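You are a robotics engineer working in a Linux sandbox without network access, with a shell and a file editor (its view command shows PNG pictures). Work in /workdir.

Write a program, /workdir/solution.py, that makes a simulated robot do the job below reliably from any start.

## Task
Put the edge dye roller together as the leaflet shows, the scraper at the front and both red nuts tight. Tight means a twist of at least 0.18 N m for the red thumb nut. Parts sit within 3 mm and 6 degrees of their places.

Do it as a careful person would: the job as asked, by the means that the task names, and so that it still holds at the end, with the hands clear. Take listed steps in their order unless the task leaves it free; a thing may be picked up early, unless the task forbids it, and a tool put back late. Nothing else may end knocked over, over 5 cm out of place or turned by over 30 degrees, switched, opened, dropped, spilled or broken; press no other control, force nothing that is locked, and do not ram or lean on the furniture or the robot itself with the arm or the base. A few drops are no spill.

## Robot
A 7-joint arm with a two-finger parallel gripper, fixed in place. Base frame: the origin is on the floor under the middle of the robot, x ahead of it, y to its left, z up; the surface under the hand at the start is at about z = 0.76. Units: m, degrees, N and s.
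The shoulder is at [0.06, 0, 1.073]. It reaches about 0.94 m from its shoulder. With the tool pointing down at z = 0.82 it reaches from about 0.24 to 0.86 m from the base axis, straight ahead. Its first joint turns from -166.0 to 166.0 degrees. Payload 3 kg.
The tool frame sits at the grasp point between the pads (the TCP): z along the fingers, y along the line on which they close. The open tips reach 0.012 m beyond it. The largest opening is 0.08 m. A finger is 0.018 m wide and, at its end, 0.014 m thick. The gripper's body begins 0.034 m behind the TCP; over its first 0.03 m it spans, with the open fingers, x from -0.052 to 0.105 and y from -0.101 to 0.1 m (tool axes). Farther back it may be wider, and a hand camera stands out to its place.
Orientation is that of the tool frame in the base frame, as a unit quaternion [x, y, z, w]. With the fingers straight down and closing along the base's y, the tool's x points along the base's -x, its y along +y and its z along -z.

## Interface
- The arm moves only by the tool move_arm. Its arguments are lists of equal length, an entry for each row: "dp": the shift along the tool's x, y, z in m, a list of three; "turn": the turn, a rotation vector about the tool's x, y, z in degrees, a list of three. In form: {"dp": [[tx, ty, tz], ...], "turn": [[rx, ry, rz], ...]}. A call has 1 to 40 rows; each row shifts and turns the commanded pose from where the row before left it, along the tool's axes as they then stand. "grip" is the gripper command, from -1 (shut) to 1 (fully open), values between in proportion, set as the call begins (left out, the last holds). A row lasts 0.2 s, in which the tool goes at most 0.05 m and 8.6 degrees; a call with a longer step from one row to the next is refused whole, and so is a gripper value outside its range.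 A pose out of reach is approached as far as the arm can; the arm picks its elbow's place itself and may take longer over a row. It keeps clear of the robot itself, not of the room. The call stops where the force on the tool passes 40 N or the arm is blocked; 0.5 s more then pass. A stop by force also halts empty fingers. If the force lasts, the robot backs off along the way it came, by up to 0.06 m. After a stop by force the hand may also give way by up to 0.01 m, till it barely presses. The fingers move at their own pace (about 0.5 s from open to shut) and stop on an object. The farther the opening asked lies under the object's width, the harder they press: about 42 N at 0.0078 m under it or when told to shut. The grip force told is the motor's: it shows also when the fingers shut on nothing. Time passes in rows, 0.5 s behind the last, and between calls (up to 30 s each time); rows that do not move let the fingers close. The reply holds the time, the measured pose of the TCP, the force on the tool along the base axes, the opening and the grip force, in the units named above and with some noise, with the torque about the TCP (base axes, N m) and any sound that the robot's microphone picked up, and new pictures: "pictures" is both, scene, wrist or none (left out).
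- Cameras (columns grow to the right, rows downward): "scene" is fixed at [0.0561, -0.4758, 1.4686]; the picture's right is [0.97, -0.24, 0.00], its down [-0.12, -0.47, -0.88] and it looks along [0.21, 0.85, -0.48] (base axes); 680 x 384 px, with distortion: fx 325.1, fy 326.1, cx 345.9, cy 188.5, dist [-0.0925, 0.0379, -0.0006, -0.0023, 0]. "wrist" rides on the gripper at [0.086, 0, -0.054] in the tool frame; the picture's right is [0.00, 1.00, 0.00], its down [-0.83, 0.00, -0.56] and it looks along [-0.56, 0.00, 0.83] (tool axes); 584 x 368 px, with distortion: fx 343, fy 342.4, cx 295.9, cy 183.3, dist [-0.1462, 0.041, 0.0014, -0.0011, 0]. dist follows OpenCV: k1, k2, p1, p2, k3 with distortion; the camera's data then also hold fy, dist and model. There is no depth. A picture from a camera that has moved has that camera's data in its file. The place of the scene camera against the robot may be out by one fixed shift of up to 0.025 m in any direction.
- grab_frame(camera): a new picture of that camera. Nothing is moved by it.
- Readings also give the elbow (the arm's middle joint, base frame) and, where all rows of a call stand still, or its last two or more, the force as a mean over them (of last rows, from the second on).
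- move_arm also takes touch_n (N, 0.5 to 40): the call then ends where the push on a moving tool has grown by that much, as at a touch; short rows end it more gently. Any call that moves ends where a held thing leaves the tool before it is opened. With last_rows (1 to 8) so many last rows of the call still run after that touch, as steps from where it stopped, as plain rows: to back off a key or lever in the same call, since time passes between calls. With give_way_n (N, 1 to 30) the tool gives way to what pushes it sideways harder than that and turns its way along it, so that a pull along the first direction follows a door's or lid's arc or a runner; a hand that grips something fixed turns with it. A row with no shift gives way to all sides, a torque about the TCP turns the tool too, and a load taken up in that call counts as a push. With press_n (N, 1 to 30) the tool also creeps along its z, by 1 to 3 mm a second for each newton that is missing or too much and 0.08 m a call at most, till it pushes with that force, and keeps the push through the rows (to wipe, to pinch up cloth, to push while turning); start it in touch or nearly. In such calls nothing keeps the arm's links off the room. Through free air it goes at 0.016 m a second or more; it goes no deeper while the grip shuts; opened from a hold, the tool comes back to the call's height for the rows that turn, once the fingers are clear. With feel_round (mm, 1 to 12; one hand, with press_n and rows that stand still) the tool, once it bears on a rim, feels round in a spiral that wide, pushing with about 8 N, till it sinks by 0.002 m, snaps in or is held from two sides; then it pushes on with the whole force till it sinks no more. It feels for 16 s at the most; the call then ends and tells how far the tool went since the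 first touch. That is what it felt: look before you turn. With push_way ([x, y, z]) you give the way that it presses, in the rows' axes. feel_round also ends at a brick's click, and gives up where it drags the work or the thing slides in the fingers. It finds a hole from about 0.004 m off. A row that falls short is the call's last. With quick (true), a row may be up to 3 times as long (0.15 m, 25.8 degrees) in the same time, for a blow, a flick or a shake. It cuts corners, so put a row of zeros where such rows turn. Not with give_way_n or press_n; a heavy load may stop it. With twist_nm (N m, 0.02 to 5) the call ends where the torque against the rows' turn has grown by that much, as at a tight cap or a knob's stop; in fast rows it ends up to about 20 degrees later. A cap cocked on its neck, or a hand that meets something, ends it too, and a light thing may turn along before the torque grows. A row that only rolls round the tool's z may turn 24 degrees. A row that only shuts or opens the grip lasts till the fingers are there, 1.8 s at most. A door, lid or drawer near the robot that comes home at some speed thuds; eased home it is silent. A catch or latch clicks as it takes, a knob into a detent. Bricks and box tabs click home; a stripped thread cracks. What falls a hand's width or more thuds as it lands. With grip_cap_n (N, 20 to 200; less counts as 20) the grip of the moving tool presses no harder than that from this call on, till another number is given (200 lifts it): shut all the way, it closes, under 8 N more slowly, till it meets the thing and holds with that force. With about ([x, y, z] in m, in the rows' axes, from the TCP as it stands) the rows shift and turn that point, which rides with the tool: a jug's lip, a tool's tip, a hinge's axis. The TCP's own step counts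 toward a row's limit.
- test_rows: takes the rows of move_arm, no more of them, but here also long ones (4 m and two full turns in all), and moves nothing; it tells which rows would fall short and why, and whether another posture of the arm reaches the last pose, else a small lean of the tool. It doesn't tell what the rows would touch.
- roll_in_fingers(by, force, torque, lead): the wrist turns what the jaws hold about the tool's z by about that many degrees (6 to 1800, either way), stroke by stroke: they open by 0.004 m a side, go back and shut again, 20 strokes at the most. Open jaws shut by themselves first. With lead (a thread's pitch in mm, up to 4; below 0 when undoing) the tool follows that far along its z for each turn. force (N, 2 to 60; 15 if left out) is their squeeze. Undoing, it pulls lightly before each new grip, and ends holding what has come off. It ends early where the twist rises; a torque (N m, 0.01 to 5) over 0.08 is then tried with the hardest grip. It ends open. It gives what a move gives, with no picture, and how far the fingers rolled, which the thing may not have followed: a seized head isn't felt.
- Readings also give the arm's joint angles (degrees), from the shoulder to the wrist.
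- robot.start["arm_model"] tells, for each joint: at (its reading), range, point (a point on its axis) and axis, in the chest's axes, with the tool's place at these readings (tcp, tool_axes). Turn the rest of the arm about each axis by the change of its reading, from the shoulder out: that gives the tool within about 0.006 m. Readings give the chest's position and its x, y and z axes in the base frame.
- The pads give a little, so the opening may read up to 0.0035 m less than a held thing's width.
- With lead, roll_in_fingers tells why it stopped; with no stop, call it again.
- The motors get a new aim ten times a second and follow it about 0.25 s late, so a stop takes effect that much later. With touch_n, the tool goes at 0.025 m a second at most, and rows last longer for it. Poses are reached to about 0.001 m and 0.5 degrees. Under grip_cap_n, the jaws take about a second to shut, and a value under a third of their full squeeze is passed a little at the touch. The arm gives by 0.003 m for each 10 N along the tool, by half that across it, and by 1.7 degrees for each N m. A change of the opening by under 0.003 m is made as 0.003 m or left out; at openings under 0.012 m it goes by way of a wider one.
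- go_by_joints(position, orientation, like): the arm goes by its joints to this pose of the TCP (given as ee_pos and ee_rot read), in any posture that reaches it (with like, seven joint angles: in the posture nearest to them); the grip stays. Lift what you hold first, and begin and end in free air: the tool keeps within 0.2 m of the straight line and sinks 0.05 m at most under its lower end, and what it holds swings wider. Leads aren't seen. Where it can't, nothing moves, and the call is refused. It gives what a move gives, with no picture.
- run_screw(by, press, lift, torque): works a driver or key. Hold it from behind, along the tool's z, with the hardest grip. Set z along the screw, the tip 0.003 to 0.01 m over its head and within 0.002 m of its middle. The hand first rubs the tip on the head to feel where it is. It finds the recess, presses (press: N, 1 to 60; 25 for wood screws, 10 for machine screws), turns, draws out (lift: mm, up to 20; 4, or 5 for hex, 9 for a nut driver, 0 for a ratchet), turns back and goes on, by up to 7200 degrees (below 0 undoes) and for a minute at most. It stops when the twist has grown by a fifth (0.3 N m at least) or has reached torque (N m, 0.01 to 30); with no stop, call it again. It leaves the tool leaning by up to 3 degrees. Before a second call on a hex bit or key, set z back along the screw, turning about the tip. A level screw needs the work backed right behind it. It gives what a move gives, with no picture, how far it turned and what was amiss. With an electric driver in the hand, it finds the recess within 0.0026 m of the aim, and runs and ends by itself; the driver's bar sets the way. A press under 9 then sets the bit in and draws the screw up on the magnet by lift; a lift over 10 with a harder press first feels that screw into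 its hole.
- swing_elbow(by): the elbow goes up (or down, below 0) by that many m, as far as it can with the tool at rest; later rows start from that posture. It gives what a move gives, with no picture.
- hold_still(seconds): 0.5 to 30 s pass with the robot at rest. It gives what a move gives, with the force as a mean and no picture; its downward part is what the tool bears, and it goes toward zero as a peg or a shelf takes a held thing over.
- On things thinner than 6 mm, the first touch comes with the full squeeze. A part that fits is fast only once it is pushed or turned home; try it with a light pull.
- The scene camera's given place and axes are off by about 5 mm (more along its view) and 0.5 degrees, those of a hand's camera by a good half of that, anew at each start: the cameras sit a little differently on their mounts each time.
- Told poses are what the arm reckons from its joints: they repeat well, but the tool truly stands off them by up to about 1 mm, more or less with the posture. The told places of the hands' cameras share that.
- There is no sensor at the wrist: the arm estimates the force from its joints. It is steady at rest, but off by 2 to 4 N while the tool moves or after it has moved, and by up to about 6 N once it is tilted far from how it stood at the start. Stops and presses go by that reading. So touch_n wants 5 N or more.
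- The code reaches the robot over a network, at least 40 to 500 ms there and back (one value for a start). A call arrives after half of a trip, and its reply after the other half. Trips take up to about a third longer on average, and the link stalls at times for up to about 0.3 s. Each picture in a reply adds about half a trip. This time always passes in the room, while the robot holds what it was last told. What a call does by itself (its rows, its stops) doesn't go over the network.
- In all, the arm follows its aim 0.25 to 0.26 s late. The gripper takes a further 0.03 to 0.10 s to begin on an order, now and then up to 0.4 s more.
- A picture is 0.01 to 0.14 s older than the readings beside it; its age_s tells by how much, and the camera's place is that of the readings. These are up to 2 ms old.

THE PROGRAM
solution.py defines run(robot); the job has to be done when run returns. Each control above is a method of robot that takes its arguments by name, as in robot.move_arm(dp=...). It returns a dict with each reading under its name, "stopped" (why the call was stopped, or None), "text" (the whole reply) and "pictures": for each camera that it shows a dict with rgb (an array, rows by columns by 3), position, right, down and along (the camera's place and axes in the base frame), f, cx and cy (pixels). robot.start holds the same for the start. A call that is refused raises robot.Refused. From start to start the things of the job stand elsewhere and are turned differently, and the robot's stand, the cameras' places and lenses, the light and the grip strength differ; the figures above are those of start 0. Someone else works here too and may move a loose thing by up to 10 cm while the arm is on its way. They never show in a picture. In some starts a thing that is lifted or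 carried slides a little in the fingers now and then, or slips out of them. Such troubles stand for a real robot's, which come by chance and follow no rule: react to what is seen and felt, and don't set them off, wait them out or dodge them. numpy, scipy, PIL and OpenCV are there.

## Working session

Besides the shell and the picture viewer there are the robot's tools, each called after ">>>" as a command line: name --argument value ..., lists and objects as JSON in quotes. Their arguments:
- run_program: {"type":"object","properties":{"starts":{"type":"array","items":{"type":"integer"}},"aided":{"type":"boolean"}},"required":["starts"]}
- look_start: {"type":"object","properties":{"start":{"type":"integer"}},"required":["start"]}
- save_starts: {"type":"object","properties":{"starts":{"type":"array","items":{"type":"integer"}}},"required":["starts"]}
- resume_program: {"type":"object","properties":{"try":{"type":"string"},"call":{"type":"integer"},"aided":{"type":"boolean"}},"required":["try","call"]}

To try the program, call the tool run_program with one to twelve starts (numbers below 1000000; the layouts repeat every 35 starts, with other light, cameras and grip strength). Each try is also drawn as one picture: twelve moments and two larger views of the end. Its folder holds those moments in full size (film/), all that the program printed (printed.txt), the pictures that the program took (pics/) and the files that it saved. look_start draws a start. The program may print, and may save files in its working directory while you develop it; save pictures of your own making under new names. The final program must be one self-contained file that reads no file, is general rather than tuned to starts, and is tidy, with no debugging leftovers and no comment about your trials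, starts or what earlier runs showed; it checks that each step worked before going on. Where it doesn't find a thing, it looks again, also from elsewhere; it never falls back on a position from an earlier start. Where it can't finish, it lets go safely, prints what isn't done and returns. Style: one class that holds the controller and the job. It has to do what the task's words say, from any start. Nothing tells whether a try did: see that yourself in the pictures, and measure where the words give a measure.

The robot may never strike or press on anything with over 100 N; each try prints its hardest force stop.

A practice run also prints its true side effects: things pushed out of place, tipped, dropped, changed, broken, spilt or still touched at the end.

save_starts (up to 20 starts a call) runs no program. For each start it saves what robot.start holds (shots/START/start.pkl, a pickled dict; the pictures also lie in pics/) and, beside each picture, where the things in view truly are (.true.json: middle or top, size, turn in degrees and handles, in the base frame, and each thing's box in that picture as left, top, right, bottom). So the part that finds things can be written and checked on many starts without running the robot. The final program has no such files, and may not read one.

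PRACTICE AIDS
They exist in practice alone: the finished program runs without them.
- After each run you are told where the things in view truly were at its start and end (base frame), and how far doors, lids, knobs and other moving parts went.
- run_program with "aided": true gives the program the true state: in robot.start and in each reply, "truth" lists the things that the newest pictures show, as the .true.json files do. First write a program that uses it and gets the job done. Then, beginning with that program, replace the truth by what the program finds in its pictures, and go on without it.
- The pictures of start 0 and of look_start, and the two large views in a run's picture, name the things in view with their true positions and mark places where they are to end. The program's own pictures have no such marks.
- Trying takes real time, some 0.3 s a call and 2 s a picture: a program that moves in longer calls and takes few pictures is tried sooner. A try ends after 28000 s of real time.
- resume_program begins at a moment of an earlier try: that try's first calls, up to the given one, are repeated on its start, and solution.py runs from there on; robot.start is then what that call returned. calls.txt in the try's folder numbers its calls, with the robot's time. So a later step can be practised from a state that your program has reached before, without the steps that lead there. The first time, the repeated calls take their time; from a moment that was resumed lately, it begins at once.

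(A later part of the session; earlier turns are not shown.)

```bash
cd /workdir; ls; wc -l src/*.py; cat build.sh; cat exp/r5.py; cat exp/mk.sh
```

```text
build.sh
exp
pics
runs
shots
solution.py
src
src_old1
src_old2
src_old3
src_old4
start0
tools
view
  216 src/a_geometry.py
  195 src/b_parts.py
  154 src/c_vision.py
  220 src/d_search.py
  283 src/e_robot.py
   86 src/f_find.py
  243 src/g_hands.py
   65 src/h_nuts.py
  155 src/z_run.py
   61 src/zz_dev.py
 1678 total
cat /workdir/src/*.py $1 > /workdir/solution.py


def run(robot):
    job = restore(robot, "025_start18", 66, 18)
    roller = [p for p in job.parts if p.kind.name == "roller"][0]
    def state(tag):
        job.read(robot.hold_still(seconds=0.6))
        view = job.snap()
        t = {e["name"]: e for e in job.reply["truth"]}
        print(tag, np.round(place(inverse(job.board), job.tool[:3, 3]), 1), "F", np.round(job.force @ job.board[:3, :3]), "w", job.width,
              [(t[n]["centre"], t[n]["tilt"]) for n in t if n[-6:] in ("roller", " board")])
    c = place(inverse(job.board), roller.pose[:3, 3])
    job.set_fingers(30); job.go(raised(job.tool, 50))
    opts = [job.board @ shift(c[0] + 45, c[1], c[2] - 1) @ spin(Z, a) @ spin(Y, 180) for a in (0, 180)]
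    start = max(opts, key=lambda t: job.posture(t)[2])
    job.set_fingers(20); job.go(raised(start, 40)); job.settle(raised(start, 30)); job.go(start, 3, touch_n=8); job.settle(start, .5, 3)
    job.set_fingers(0)
    state("start")
    at = lambda a: shift(*job.board[:3, :3] @ (62 * (np.cos(np.radians(a)) - 1), 0, 62 * np.sin(np.radians(a)))) @ start
    aim = start
    def to(a):
        nonlocal aim
        stopped = job.follow([shift(*(at(a) - aim)[:3, 3] * t) @ job.tool for t in (0.33, 0.66, 1)])
        aim = at(a)
        state(f"{a} {bool(stopped)}")
        return stopped or np.linalg.norm(job.force) > (19 if job.force[2] < 0 else 31) or job.width < 3
    for a in range(0, 80, 10):
        stopped = job.follow([shift(*(at(a + t) - at(a))[:3, 3]) @ job.tool for t in np.arange(0.25, 10.1, 0.25)])
        print(job.force @ job.board[:3, :3], end=" ")
        state(f"{a + 10} {bool(stopped)}")
        if stopped or job.width < 3: break
    job.follow([at(a) for a in range(78, 44, -2)], touch_n=10); state("back")
    job.set_fingers(20)
    job.go(raised(job.tool, 60), 5)
    state("up")
    print(job.inspect(roller), offset(np.eye(4), inverse(job.board) @ roller.pose))
# mk.sh "python list of kinds to drop" open-seats-left-at-stop [max rows]
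sed -e "s/^DROP = .*/DROP = Record(rows=None, todo=$1)/" -e "s/randint(4, 26)/randint(${3:-4, 26})/" /workdir/exp/drop.py > /workdir/exp/cur.py
cat >> /workdir/exp/cur.py <<F
_install = DyeRollerJob.install
def install(self, kind, seat):
    if len(self.open_seats()) <= $2:
        log("DONE", [p.kind.name for p in self.misfits()])
        raise SystemExit
    return _install(self, kind, seat)
DyeRollerJob.install = install
_run = run
def run(robot):
    with suppress(SystemExit):
        _run(robot)
F
sh /workdir/build.sh /workdir/exp/cur.py
```

```bash
cd /workdir; cat src/g_hands.py
```

```text
    # ------------------------------------------------------------ planning

    def strain(self, kind, pose, tools, lift):
        """A cost for the lean of each grasp with the part at this pose; endless where the hand cannot get there."""
        lean = np.degrees(np.arccos(np.clip(-tools[:, :3, 2] @ pose[2, :3], -1, 1)))
        good, (spare, roll) = lean < 56, np.zeros((2, len(tools)))
        floor = min(place(pose, kind.form.skin)[:, 2].min(), self.board[2, 3]) + 0.3
        good[good] = place_all(pose @ tools[good], HAND_CORNERS)[..., 2].min(1) > floor
        for above, back in ((0, APPROACH), (lift, 0), (0, 0)):
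            good[good] = self.reaches(raised(pose, above) @ tools[good] @ shift(0, 0, -back))
        spare[good], roll[good], _ = self.posture(pose @ tools[good])
        return np.where(good, (lean / 15) ** 2 + np.maximum(0, lean / 3 - spare), np.inf), roll

    def best_grasp(self, part, pose, goals, further=0.0, final=False):
        """The easiest way to take the part at this pose and set it on one of the goals, each with its further cost."""
        kind = part.kind
        lead, short = final * kind.lead, final * kind.slides_home
        costs, roll = self.strain(kind, pose, kind.tools, 50)
        for tool in self.shunned:
            costs += 12 * np.exp(-np.square(np.linalg.norm((pose @ kind.tools - tool)[:, :3, :3], axis=(1, 2)) / 0.5))
        usable = np.flatnonzero(np.isfinite(costs))
        table = []
        for goal in goals:
            more, roll_there = self.strain(kind, self.base.pose @ goal, kind.tools[usable], lead + 16)
            table.append((kind.costs + costs)[usable] + more + 0.01 * abs(roll_there - roll[usable]))
        table = np.reshape(table, (len(goals), len(usable))) + np.reshape(further, (-1, 1))
        best, least, ways_in, patience = None, np.inf, {}, 2000
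        for g, k in zip(*np.unravel_index(np.argsort(table, axis=None), table.shape)):
            cost, grasp = table[g, k], kind.grasps[usable[k]]
            if cost >= least or not patience:
                break
            if k not in ways_in:
                ways_in[k] = self.way_in(part, pose, grasp)
            room, opening = ways_in[k]
            if cost + tightness(room) < least:
                patience -= 1
                put = raised(self.base.pose @ goals[g] @ grasp.tool, short)
                cost += tightness(room) + tightness(self.room_along(
                    [put, raised(put, lead), put @ shift(0, 0, -20)], min(80, grasp.width + RELEASE), part, enough=8))
                if cost < least:
                    least = cost
                    best = Record(cost=cost, grasp=grasp, goal=goals[g], opening=opening,
                                  lead=lead, short=short, final=final)
        return best

    def way_in(self, part, pose, grasp):
        """The room that the fingers have on their way round the part at this pose, and the opening that gives most."""
        itself = Record(form=part.form, pose=np.eye(4))
        best = (0, 0)
        tools = np.array([grasp.tool @ shift(0, 0, -back) for back in (0, 15, APPROACH)])
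        if self.room_along([pose @ grasp.tool], grasp.width, part, enough=0) < 0:
            return best
        for slack in (18, 12, 7):
            width = min(80, max(13, grasp.width + slack))
            if (width - grasp.width) / 2 > best[0]:
                room = clearance(place_all(tools[:2], hand_skin(width)).reshape(-1, 3), [itself], 8)
                if room > max(1.5, best[0]):
                    best = max(best, (self.room_along(pose @ tools, width, part, enough=room), width))
        return best

    def parking(self, part, rests):
        """Poses in the base's frame in which a part can be set down in these ways on free parts of the board."""
        radius = part.form.radius
        spots = place(self.board, list(product(np.arange(-260.0, 261, 10), np.arange(radius - 130, 70 - radius, 10), [8])))
        bodies = self.others(part) + self.fixtures[:1]
        room = np.min([distance(body.form.solids, place(inverse(body.pose), spots)) for body in bodies], 0) - radius
        merit = np.minimum(room, 45) - 0.06 * np.linalg.norm(spots - self.shoulder, axis=1)
        poses = []
        for _ in range(4):
            spot = spots[merit.argmax()]
            merit[np.linalg.norm(spots - spot, axis=1) < 80] = -np.inf
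            poses += [shift(*spot - 8 * Z) @ spin(Z, yaw) @ rest for rest, period in rests for yaw in range(0, period, 30)]
        return self.vacant(part, poses, bodies)

    def vacant(self, part, poses, bodies):
        """Those of the part's poses that are clear of the bodies, in the base's frame."""
        return [inverse(self.base.pose) @ pose for pose in poses if clearance(place(pose, part.form.skin), bodies) > 8]

    def way_home(self, part, goal):
        """Points on a part as it comes down to its goal."""
        return np.vstack([place(raised(self.base.pose @ goal, height), part.form.skin) for height in range(0, 61, 15)])

    def next_move(self, part, goals):
        """A move that takes the part to its seat, or else to a parking place from which fewer moves lead there."""
        best, further, kind, twins = None, 0.0, part.kind, part.kind.twins
        if clearance(self.way_home(part, goals[0]), self.loose(part)) < 1:
            return None
        supports = [self.board @ pose for pose in kind.perches] + [self.base.pose @ pose for pose in kind.props]
        untried = self.parking(part, kind.parks) + self.vacant(part, supports, self.loose(part))
        for moves in (1, 2, 3):
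            plan = self.best_grasp(part, part.pose, goals, further, moves == 1)
            best = plan if plan and (best is None or plan.cost < best.cost) else best
            if moves == 3 or best and best.cost < 45 * moves:
                break
            onward = [self.best_grasp(part, self.base.pose @ pose, goals, further, moves == 1) for pose in untried]
            goals = [pose @ twin for pose, plan in zip(untried, onward) if plan for twin in twins]
            further = np.repeat([plan.cost for plan in onward if plan], len(twins))
            untried = [pose for pose, plan in zip(untried, onward) if not plan]
        return best

    # ------------------------------------------------------------ taking and putting

    def take(self, part, plan):
        """Grip the part as planned and lift it clear."""
        grasp, name = plan.grasp, part.kind.name
        self.shunned.append(part.pose @ grasp.tool)
        self.set_fingers(plan.opening)
        self.travel(part.pose @ grasp.tool @ shift(0, 0, -APPROACH))
        views, others = [self.snap()], self.others(part)
        share, pose = best_fit(part.form, [(part.pose, 0)], (2, 2, 0.7, 0.7, 0.7, 2), views, others)
        log("refit", name, share, quality(part.kind, pose, views, others), offset(part.pose, pose), edge_share(part, views, others)[1])
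        if edge_share(part, views, others)[1] < 25:
            pose = part.pose
        elif share < LIKELY and quality(part.kind, pose, views, others) < CHANCE:
            raise Mishap(f"the {name} is not where it was")
        part.pose, part.origin, target = pose, pose, pose @ grasp.tool
        self.settle(target @ shift(0, 0, -APPROACH), 0.8)
        thin = place(pose, part.form.skin)[:, 2].max() - place(target, TIP_CORNERS)[:, 2].min() < 5
        bottom = raised(target, -3 * thin)
        touched = self.go(target @ shift(0, 0, -8), 4, touch_n=8) or self.go(bottom, 2, touch_n=7)
        if np.linalg.norm(offset(self.tool, target)[:3]) > 4.5:
            raise Mishap(f"the fingers met something at the {name}")
        if touched or thin:
            self.follow([raised(self.tool, 0.4 + (0 if touched else max(0, (self.tool - bottom)[2, 3])))] * 2)
        else:
            self.settle(target, 0.5, 3)
        self.set_fingers(0)
        log("gripped", self.width, self.reply["grip_force"], self.force, offset(target, self.tool))
        if not self.grips(grasp):
            raise Mishap(f"the {name} was not gripped")
        self.held, part.in_hand, part.grasp = part, inverse(self.tool) @ part.pose, grasp
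        self.lift()

    def lift(self):
        """Raise the held part clear of the others; if it sticks, leave it where it is."""
        start, part = self.tool, self.held
        lifts = [raised(start, height) for height in (30, 45, 60, 75)]
        if self.go(next((tool for tool in lifts if self.room_along([tool], self.width) > 3), lifts[0]), 6, touch_n=12):
            self.go(start, 4, touch_n=20)
            self.let_go()
            if part.form is ROLLER:
                self.pry(part)
            raise Mishap(f"the {part.kind.name} sticks")

    def pry(self, roller):
        """If the roller's thick shaft is wedged in a notch of its cradle, ease it out by swinging the other end up."""
        cradle = self.board @ CRADLE
        x, y, z = (inverse(cradle) @ roller.pose)[:3, 3]
        if 5 < abs(x) < 36 and np.hypot(y, z) < 6:
            side = np.sign(x)
            notch, end = np.array([42 * side, y, z + 3]), np.array([x - side * min(45, abs(x) + 24), y, z + 3])
            turn = max((half @ spin(Y, 180) for half in HALF_TURN), key=lambda turn: self.posture(cradle @ turn)[2])
            arc = [cradle @ shift(*place(spin_about(notch, side * Y, angle), end)) @ turn for angle in range(0, 81, 2)]
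            self.set_fingers(20)
            self.travel(raised(arc[0], 30))
            if not self.go(arc[0], 3, touch_n=8):
                self.set_fingers(0)
                self.follow(arc[1:], touch_n=30) or self.follow(arc[:16:-1], touch_n=20)
            self.let_go()

    def sight(self, plan):
        """Measure the held part and the base in one picture: the tool's pose that sets the part on its goal.

        In free air the part may have slid down or tipped in the fingers; among the others, only been pushed up."""
        part, view = self.held, self.snap()
        middle = place(part.in_hand, part.form.middle)
        gravity = -Z @ view.tool[:3, :3] * (1, 0, 1)
        in_air = (view.tool @ part.in_hand - self.base.pose @ plan.goal)[2, 3] > plan.lead + 1
        if in_air:
            moves, sigmas, reaches = product((0, 6, 12), (0, -5, 5), (0, -10, 10)), (3, 1.5, 3, 1, 4, 1), (8, 5, 3, 2, 2)
        else:
            moves, sigmas, reaches = product((0, -4, -8), [0], [0]), (0.4, 0.4, 1, 0.5, 1, 0.5), (4, 3, 2, 2)
        starts = [(view.tool @ shift(*slide * gravity + ahead * X) @ spin_about(middle, Y, tip) @ part.in_hand,
                   0.06 * any((slide, ahead, tip)) + 0.002 * abs(tip)) for slide, ahead, tip in moves]
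        share, part.pose = best_fit(part.form, starts, sigmas, [view], self.others(part), view.tool, reaches)
        log("sight", part.kind.name, share, offset(part.in_hand, inverse(view.tool) @ part.pose))
        if share > CHANCE:
            part.in_hand = inverse(view.tool) @ part.pose
        elif in_air:
            raise Mishap(f"the {part.kind.name} does not lie in the fingers as it should")
        part.pose = view.tool @ part.in_hand
        if plan.final and not self.track_base(view) and in_air:
            raise Mishap("the base is not where it was")
        log("  off", offset(self.base.pose @ plan.goal, part.pose))
        return self.base.pose @ plan.goal @ inverse(part.pose) @ self.tool

    def put(self, plan):
        """Bring the held part over its goal, line it up by sight and lower it till it sits."""
        part, lead = self.held, plan.lead
        self.travel(raised(self.base.pose @ plan.goal @ inverse(part.in_hand), lead + 22))
        for _ in range(3):
            target = self.sight(plan)
            if not self.reaches(target, 0.5, 2) or self.room_along([raised(target, lead + 8)], self.width) < 0:
                break
            self.go(raised(target, lead + 16), 4)
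            self.settle(raised(target, lead + 15), 0.6)
            for height in (lead + 9, lead + 3, *np.arange(lead - 14, 10, -24), -1.5):
                target = self.sight(plan)
                if self.go(raised(target, height), 2, touch_n=7):
                    break
            for may_feel in (plan.final, plan.final, False):
                log("  lowered", offset(target, self.tool), self.force)
                if (self.tool - target)[2, 3] < 2 + plan.short:
                    return
                if may_feel:
                    self.follow([self.tool] * 2, press_n=7, feel_round=3, push_way=(-Z @ self.tool[:3, :3]).tolist())
                    target = self.sight(plan)
            self.go(raised(self.tool, lead + 20 - (self.tool - target)[2, 3]), 6)
        raise Mishap(f"the {part.kind.name} does not go into its place")

    def let_go(self):
        """Open the fingers and draw them back."""
        part, self.held = self.held, None
        if part:
            part.pose = self.tool @ part.in_hand
        self.set_fingers(max(13, (part.grasp.width if part else self.width) + RELEASE), grip_cap_n=200)
        self.go(self.tool @ shift(0, 0, -APPROACH), 8)

    def put_aside(self):
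        """Set the held part down, in the grip that it has, on a free part of the board or where it came from."""
        part, options = self.held, []
        goals = [goal @ twin for goal in self.parking(part, part.kind.parks) for twin in part.kind.twins]
        for goal in goals + [inverse(self.base.pose) @ part.origin]:
            tool = self.base.pose @ goal @ inverse(part.in_hand)
            cost = self.strain(part.kind, self.base.pose @ goal, inverse(part.in_hand)[None], 30)[0][0]
            if np.isfinite(cost) and self.room_along([raised(tool, 10)], self.width + RELEASE) > 1:
                upright = max((goal @ twin)[2, 2] for twin in part.kind.twins)
                options.append((cost - 10 * upright + 0.01 * abs(self.posture(tool)[1] - self.posture(self.tool)[1]), tool))
        if not options:
            raise Mishap(f"no place to set the {part.kind.name} down")
        tool = min(options, key=lambda option: option[0])[1]
        self.travel(raised(tool, 30))
        self.go(raised(tool, -8), 2, touch_n=7)

    def sits(self, part, goal, views):
        """Whether the pictures show the part at its goal, and nowhere near by much better."""
        pose, others = self.base.pose @ goal, self.others(part)
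        there, fitted = best_fit(part.form, [(pose, 0)], (0.5, 0.5, 0.3, 0.7, 0.7, 0.7), views, others, reaches=(4, 2, 2))
        starts = [(raised(pose, height), 0) for height in (0, 4, 8)]
        near, part.pose = best_fit(part.form, starts, (2, 2, 3, 4, 4, 3), views, others)
        log("sits", part.kind.name, there, near, offset(pose, fitted), offset(pose, part.pose))
        return there > max(0.35, 0.8 * near) and is_close(part.form, pose, fitted)
```

```bash
cd /workdir; cat src/z_run.py src/h_nuts.py src/f_find.py src/zz_dev.py
```

```text
    # ------------------------------------------------------------ the job

    def open_seats(self):
        """The seats that are still empty, in the leaflet's order."""
        taken = [(part.kind.name, round(part.seat[0, 3])) for part in self.parts if part.seat is not None]
        return [(kind, seat) for kind in KINDS for seat in kind.seats if (kind.name, round(seat[0, 3])) not in taken]

    def choose(self, kind, goals):
        """The loose part of this kind that is on or beside its seat, or else the easiest to take."""
        self.survey(kind)
        loose = [part for part in self.loose() if part.kind is kind]
        if not loose:
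            raise Mishap(f"the {kind.name} was not found")
        plans = [len(loose) > 1 and self.best_grasp(part, part.pose, goals, final=True) for part in loose]
        gaps = [np.linalg.norm((part.pose - self.base.pose @ goals[0])[:2, 3]) for part in loose]
        ranks = [(gap > 25, gap > 100, plan.cost if plan else np.inf) for gap, plan in zip(gaps, plans)]
        return loose[ranks.index(min(ranks))]

    def make_room(self, part, goals):
        """A loose part that keeps the hand from doing its work on this one, and the plan that takes it out of the way."""
        points = np.vstack([place(part.pose, part.form.skin), self.way_home(part, goals[0]),
                            *[place(self.board @ perch, part.form.skin) for perch in part.kind.perches[:1]]])
        near = sorted(self.loose(part), key=lambda other: clearance(points, [other], 90))
        near, everything = [other for other in near if clearance(points, [other], 90) < 90], self.parts
        for count, other in enumerate(near, 1):
            self.parts = [body for body in everything if all(body is not gone for gone in near[:count])]
            helps, self.parts = self.next_move(part, goals), everything
            if helps and self.inspect(other):
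                away = [goal @ twin for goal in self.parking(other, other.kind.parks[:1]) for twin in other.kind.twins
                        if clearance(points, [Record(form=other.form, pose=self.base.pose @ goal)], 60) >= 60]
                plan = self.best_grasp(other, other.pose, away)
                if plan:
                    return other, plan
        return None

    def topple(self, part):
        """The plan that tips a part over, when it lies in a way from which the hand cannot right it."""
        turn = shift(*-part.pose[:3, 3]) @ part.pose
        tipped = [resting(part.form, turn @ spin(axis, 72 * side)) for axis in (X, Y) for side in SIDES]
        plan = self.best_grasp(part, part.pose, self.parking(part, tipped))
        if plan is None:
            raise Mishap(f"there is no way to grip the {part.kind.name}")
        return plan

    def seat_of(self, part, goals):
        """The goal at which a part stands, if any; a nut may have gone some way down its thread."""
        for goal in goals:
            height = (inverse(self.base.pose) @ part.pose - goal)[2, 3]
            goal = raised(goal, np.clip(height, -THREAD * (part.kind is THUMB_NUT), 0))
            if is_close(part.form, self.base.pose @ goal, part.pose):
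                return goal
        return None

    def move(self, part, plan):
        """Take a part and set it down as planned; on its seat, make sure that it sits."""
        log("plan" if plan.final else "PARK", part.kind.name, plan.cost, plan.opening, offset(np.eye(4), plan.grasp.tool), offset(np.eye(4), plan.goal))
        self.at_work = part
        self.take(part, plan)
        self.put(plan)
        self.let_go()
        part.pose = self.base.pose @ plan.goal
        if plan.final:
            view = self.snap()
            if not (self.track_base(view) and self.sits(part, plan.goal, [view])):
                raise Mishap(f"the {part.kind.name} does not sit")
            part.seat = plan.goal

    def install(self, kind, seat):
        """Make the next move that brings a part of this kind to its seat; once there, a nut is tightened."""
        goals = [seat @ twin for twin in kind.twins]
        part = self.at_work = self.choose(kind, goals)
        if not self.inspect(part):
            raise Mishap(f"the {kind.name} is not where it was")
        part.seat = self.seat_of(part, goals)
        if part.seat is None:
            plan = self.next_move(part, goals)
            log("planned" if plan else "NO GRASP", kind.name)
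            self.move(*(plan and (part, plan)) or self.make_room(part, goals) or (part, self.topple(part)))
        if part.seat is not None:
            self.shunned = []
            if kind is THUMB_NUT:
                self.tighten(part)

    def back_off(self):
        """Set down what is still held, and let go."""
        if self.held and self.grips(self.held.grasp):
            try:
                self.lift()
                self.put_aside()
            except Mishap as mishap:
                log("ASIDE FAILED", mishap)
                if self.held and self.grips(self.held.grasp):
                    self.go(raised(self.tool, self.board[2, 3] - self.tool[2, 3]), 4, touch_n=7)
        self.let_go()

    def recover(self):
        """After a mishap, find the base and the part at work again, and see whether the rest still sits."""
        self.back_off()
        part, self.at_work = self.at_work, None
        if part:
            self.parts, part.seat = self.others(part)[1:], None
            self.check_base()
            if self.inspect(part):
                self.parts.append(part)
            else:
                self.seek(part)
            if not self.missing(part.kind):
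                for other in self.misfits():
                    log("UNSEATED", other.kind.name)
                    other.seat = None

    def misfits(self):
        """Look the work over from three sides: the parts that do not sit where they were put."""
        views = [self.look_at(place(self.base.pose, 45 * Z), 250, self.board[:3, :3] @ toward)
                 for toward in ((0.6, 0.4, -1), (0, 0.9, -1), (-0.6, 0.4, -1))]
        self.track_base(views[1])
        return [part for part in self.parts if part.seat is not None and not self.sits(part, part.seat, views)]

    def assemble(self):
        """Fill the seats one by one, with a number of goes at each, and try the first nut once more at the end."""
        goes, trouble = Counter(), None
        while goes[len(self.open_seats())] < 12:
            goes[len(self.open_seats())] += 1
            try:
                if trouble:
                    self.recover()
                    trouble = None
                if not self.open_seats():
                    self.at_work = next(part for part in self.parts if part.kind is THUMB_NUT and part.seat[0, 3] < 0)
                    return self.tighten(self.at_work)
                self.install(*self.open_seats()[0])
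                self.at_work = None
            except (Mishap, self.robot.Refused) as mishap:
                log("MISHAP", mishap)
                trouble = mishap
        raise trouble or Mishap("a part does not get to its place")

    def run(self):
        try:
            self.find_base()
            self.survey(*KINDS)
            self.assemble()
            names = ", ".join(part.kind.name for part in self.misfits())
            print(f"Assembled, but not seen in place: {names}." if names else "The dye roller is assembled.")
        except (Mishap, self.robot.Refused) as mishap:
            left = ", ".join(kind.name for kind, _ in self.open_seats()) or "the nuts' last twist and check"
            print(f"Stopped, because {mishap}. Not done: {left}.")
            with suppress(Mishap, self.robot.Refused):
                self.back_off()
                self.go(raised(self.tool, 40))


def run(robot):
    DyeRollerJob(robot).run()

    # ------------------------------------------------------------ tightening

    def nut_stroke(self, nut):
        """Where a long tightening stroke begins, with as little lean as will reach, and how many degrees it spans."""
        axis = self.base.pose @ shift(*nut.seat[:2, 3])
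        for lean in (0, 4, -4, 8, -8, 14, -14, 22, -22, 30, -30):
            holds = [spin(Z, -angle) @ shift(0, 0, 95 + abs(lean) / 8) @ spin(Y, 180 + lean) for angle in range(0, 360, 6)]
            good = 2 * [self.reaches(axis @ hold, free=15) and self.reaches(raised(axis @ hold, 25))
                        and self.room_along([axis @ hold], NUT_OPENING, nut) > 1.5 for hold in holds]
            for count in (31, 25, 20, 15, 10):
                starts = [hold for k, hold in enumerate(holds) if all(good[k:k + count])]
                if starts:
                    log("stroke", lean, count)
                    return min(starts, key=lambda hold: abs(self.posture(axis @ hold)[1] + 3 * count + 45)), 6 * (count - 1)
        raise Mishap("a nut is out of reach")

    def measure_nut(self, nut):
        """Look at a nut on its stud: the stud's axis, and the nut's height above the floor."""
        view = self.snap()
        self.track_base(view)
        starts = [(raised(nut.pose, step), 0) for step in (0, -2, 2)]
        share, pose = best_fit(NUT, starts, (0.7, 0.7, 2, 0.3, 0.3, 0.3), [view], self.others(nut), reaches=(6, 4, 2))
        x, y, z = (inverse(self.base.pose) @ pose)[:3, 3]
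        log("  nut", share, np.array([x, y, z - PLATE_TOP, pose[2, 3]]))
        if share < 0.3:
            raise Mishap("a nut is not on its stud")
        nut.seat = shift(*nut.seat[:2, 3], z)
        return self.base.pose @ shift(x, y), pose[2, 3]

    def turn_nut(self, axis, hold, span, twist):
        """One stroke in a fresh grip, up to a twist; tell how far it went."""
        self.settle(axis @ hold, 0.4, 3)
        self.set_fingers(0, grip_cap_n=NUT_GRIP)
        if abs(self.width - 27) > 4:
            raise Mishap("a nut was not gripped")
        start = self.tool
        self.follow([axis @ shift(0, 0, -PITCH * angle / 360) @ spin(Z, -angle) @ hold
                     for angle in np.linspace(0, span, span // 8 + 2)[1:]], twist_nm=twist)
        turned = (20 - offset(start, self.tool)[5]) % 360 - 20
        log("stroke", turned, self.width, self.reply["grip_force"], self.force, self.reply["torque"][2])
        self.set_fingers(NUT_OPENING, grip_cap_n=200)
        self.go(axis @ hold)
        return turned

    def tighten(self, nut):
        """Turn a nut down till the fingers slip on it and it withstands the test twist.

        The grip is capped so that the fingers slip at about twice the twist asked for."""
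        hold, span = self.nut_stroke(nut)
        self.set_fingers(NUT_OPENING)
        self.travel(raised(self.base.pose @ shift(*nut.seat[:2, 3]) @ hold, 25))
        if self.go(self.measure_nut(nut)[0] @ hold, 4, touch_n=8):
            raise Mishap("the fingers met something at a nut")
        turned, heights = 0, []
        for _ in range(4500 // span):
            axis, height = self.measure_nut(nut)
            earlier = [then for angle, then in heights if angle < turned - 280]
            heights.append((turned, height))
            if earlier and earlier[-1] - height < 0.3 and nut.seat[2, 3] < PLATE_TOP + 2:
                if self.turn_nut(axis, hold, 54, TWIST) < 45:
                    self.go(raised(self.tool, 25), 8)
                    return
            turned += max(self.turn_nut(axis, hold, span, 3 * TWIST), span / 2)
        raise Mishap("a nut does not come tight")

    # ------------------------------------------------------------ finding the parts

    def candidates(self, kind, views, spots, thorough):
        """Groups of poses in which the pictures may show a part of this kind, the likeliest first."""
        others = self.others(None)
        if thorough:
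            seats = [raised(self.base.pose @ seat, height) for seat in kind.seats
                     for height in np.arange(0, max(22, kind.lead), 7)]
            groups = [seats + tumbled_guesses(kind, views, self.board, spots, others)]
            sigmas, reaches = (5, 5, 5, 10, 10, 10), (8, 5, 3, 2, 2)
        else:
            groups = (lying_guesses(kind, *rest, views, self.board, spots) for rest in kind.rests)
            sigmas, reaches = (4, 4, 2, 2, 2, 4), (5, 3, 2)
        for poses in groups:
            poses = [best_fit(kind.form, [(pose, 0)], sigmas, views, others, reaches=reaches)[1] for pose in poses]
            yield best_first(Record(kind=kind, form=kind.form, pose=pose, seat=None,
                                    quality=quality(kind, pose, views, others)) for pose in poses)

    def is_free(self, body):
        """Whether this part's place is on the bench, and nothing else that is known takes it up."""
        return (place(inverse(self.board) @ body.pose, body.form.middle)[1] > BENCH_FRONT + 10
                and clearance(place(body.pose, body.form.core), self.obstacles(body)) > -1.5)

    def fits_in(self, body):
        return self.missing(body.kind) and self.is_free(body)

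    def missing(self, kind):
        return len(kind.seats) - sum(part.kind is kind for part in self.parts)

    def pick_out(self, kinds, views, spots, thorough=False):
        """Add those of the missing parts that the pictures show; doubtful ones get a closer look."""
        doubtful, passable = [], []
        for kind in filter(self.missing, kinds):
            for group in self.candidates(kind, views, spots, thorough):
                for body in filter(self.fits_in, group):
                    if body.quality > SURE and not thorough:
                        self.parts.append(body)
                    elif body.quality > 0.5 * SURE and not any(
                            other.kind is kind and is_close(kind.form, other.pose, body.pose) for other in doubtful):
                        doubtful.append(body)
                if not self.missing(kind):
                    break
        for body in filter(self.fits_in, best_first(doubtful)[:5]):
            if self.inspect(body):
                (self.parts if body.quality > SURE else passable).append(body)
        for body in filter(self.fits_in, best_first(passable)):
            self.parts.append(body)
        log("  ", [(part.kind.name[:5], np.round(offset(np.eye(4), inverse(self.board) @ part.pose)).astype(int).tolist(), round(float(part.quality), 2)) for part in self.parts if part.seat is None])

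    def survey(self, *kinds):
        """Look the board over, from other places if need be, till all parts of these kinds are known."""
        axes = self.board[:3, :3]
        for y, pitch, span in ((-15, 0.15, 310), (-80, -0.1, 260), (20, 0.6, 260)):
            if any(map(self.missing, kinds)):
                views = [self.look_at(self.on_board(x, y, 0), span, axes @ (lean, pitch, -1), axes[:, 0])
                         for x, lean in ((-270, 0.1), (-150, -0.2), (40, 0), (210, 0))]
                self.pick_out(KINDS, views, SPOTS)
                self.pick_out(kinds, views, SPOTS, thorough=True)

    def inspect(self, part):
        """Measure a loose part from near by and from two sides, which way round too; tell whether it is there."""
        middle = place(part.pose, part.form.middle)
        outward = unit((middle - self.shoulder) * (1, 1, 0))
        views = [self.look_at(middle, 190, -Z + 0.25 * outward + 0.3 * side * np.cross(Z, outward)) for side in SIDES]
        starts = [(part.pose, 0)] + [(part.pose @ spin_about(part.form.middle, axis, 180), handicap)
                                     for axis, handicap in ((Z, 0.01), (X, 0.04), (Y, 0.04))]
        pose = best_fit(part.form, starts, (4, 4, 3, 5, 5, 5), views, self.others(part))[1]
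        pose = best_fit(part.form, [(pose, 0)], (3, 3, 3, 4, 4, 4), views, self.others(part), reaches=(4, 3, 2, 2))[1]
        if part.kind.round_about is not None:
            axis = part.kind.round_about
            pose = pose @ spin(axis, np.degrees(np.arctan2(-pose[2, 1], pose[2, :3] @ np.cross(axis, Y))))
        part.quality = quality(part.kind, pose, views, self.others(part))
        log("inspect", part.kind.name, part.quality, offset(part.pose, pose))
        if part.quality > LIKELY:
            part.pose = pose
        return part.quality > LIKELY

    def seek(self, part):
        """Look for a lost part round the place where it was last."""
        last = place(inverse(self.board) @ part.pose, part.form.middle) * (1, 1, 0)
        axes, near = self.board[:3, :3], SPOTS[np.linalg.norm(SPOTS - last[:2], axis=1) < 160]
        views = [self.look_at(self.on_board(*last), 300, axes @ (*lean, -1), axes[:, 0])
                 for lean in ((-0.4, 0.1), (0, 0.45), (0.4, 0.1))]
        self.pick_out([part.kind], views, near)
        self.pick_out([part.kind], views, near, thorough=True)


import pickle
TRACE = []
CALLS = [0]


def log(*a):
    np.set_printoptions(suppress=True, precision=2, linewidth=200)
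    words = [f"[c{CALLS[0]} p{len(TRACE)}]", *[round(float(x), 2) if isinstance(x, (float, np.floating)) else x for x in a]]
    with open("log.txt", "a") as f:
        print(*words, file=f)
    if str(a[0]).isupper():
        print(*words)


def state_of(job):
    return dict(mount=job.mount, cam=job.camera_on_tool, base=job.base and job.base.pose, board=job.board, tool=job.tool, width=job.width,
                calls=CALLS[0], truth=job.reply.get("truth"), parts=[dict({k: v for k, v in vars(p).items() if k not in ("kind", "form")},
                                            kind=[k.name for k in KINDS].index(p.kind.name), held=p is job.held) for p in job.parts])


_snap, _read = DyeRollerJob.snap, DyeRollerJob.read


def snap(self):
    view = _snap(self)
    TRACE.append(state_of(self))
    pickle.dump(TRACE, open("trace.pkl", "wb"))
    return view


def read(self, reply):
    CALLS[0] += reply is not self.robot.start
    return _read(self, reply)


DyeRollerJob.snap, DyeRollerJob.read = snap, read


def restore(robot, folder, index=-1, layout=0):
    """Dev only: the job as it stood at one picture of an earlier try."""
    now = robot.start
    start = pickle.load(open(f"/workdir/shots/{layout}/start.pkl", "rb"))
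    job = DyeRollerJob(Record(start=start))
    job.robot = robot
    state = pickle.load(open(f"/workdir/runs/{folder}/trace.pkl", "rb"))[index]
    job.mount, job.camera_on_tool, job.camera_samples = state["mount"], state["cam"], 30
    job.base = Record(form=BASE, pose=state["base"])
    job.set_board(state.get("board", state["base"]))
    for entry in state["parts"]:
        kind = KINDS[entry["kind"]]
        part = Record(**dict(entry, kind=kind, form=kind.form))
        job.parts.append(part)
        if entry["held"]:
            job.held = part
    job.tool, job.width = state["tool"], state["width"]
    if now is not None:
        job.read(now)
    CALLS[0] = state["calls"]
    return job
```

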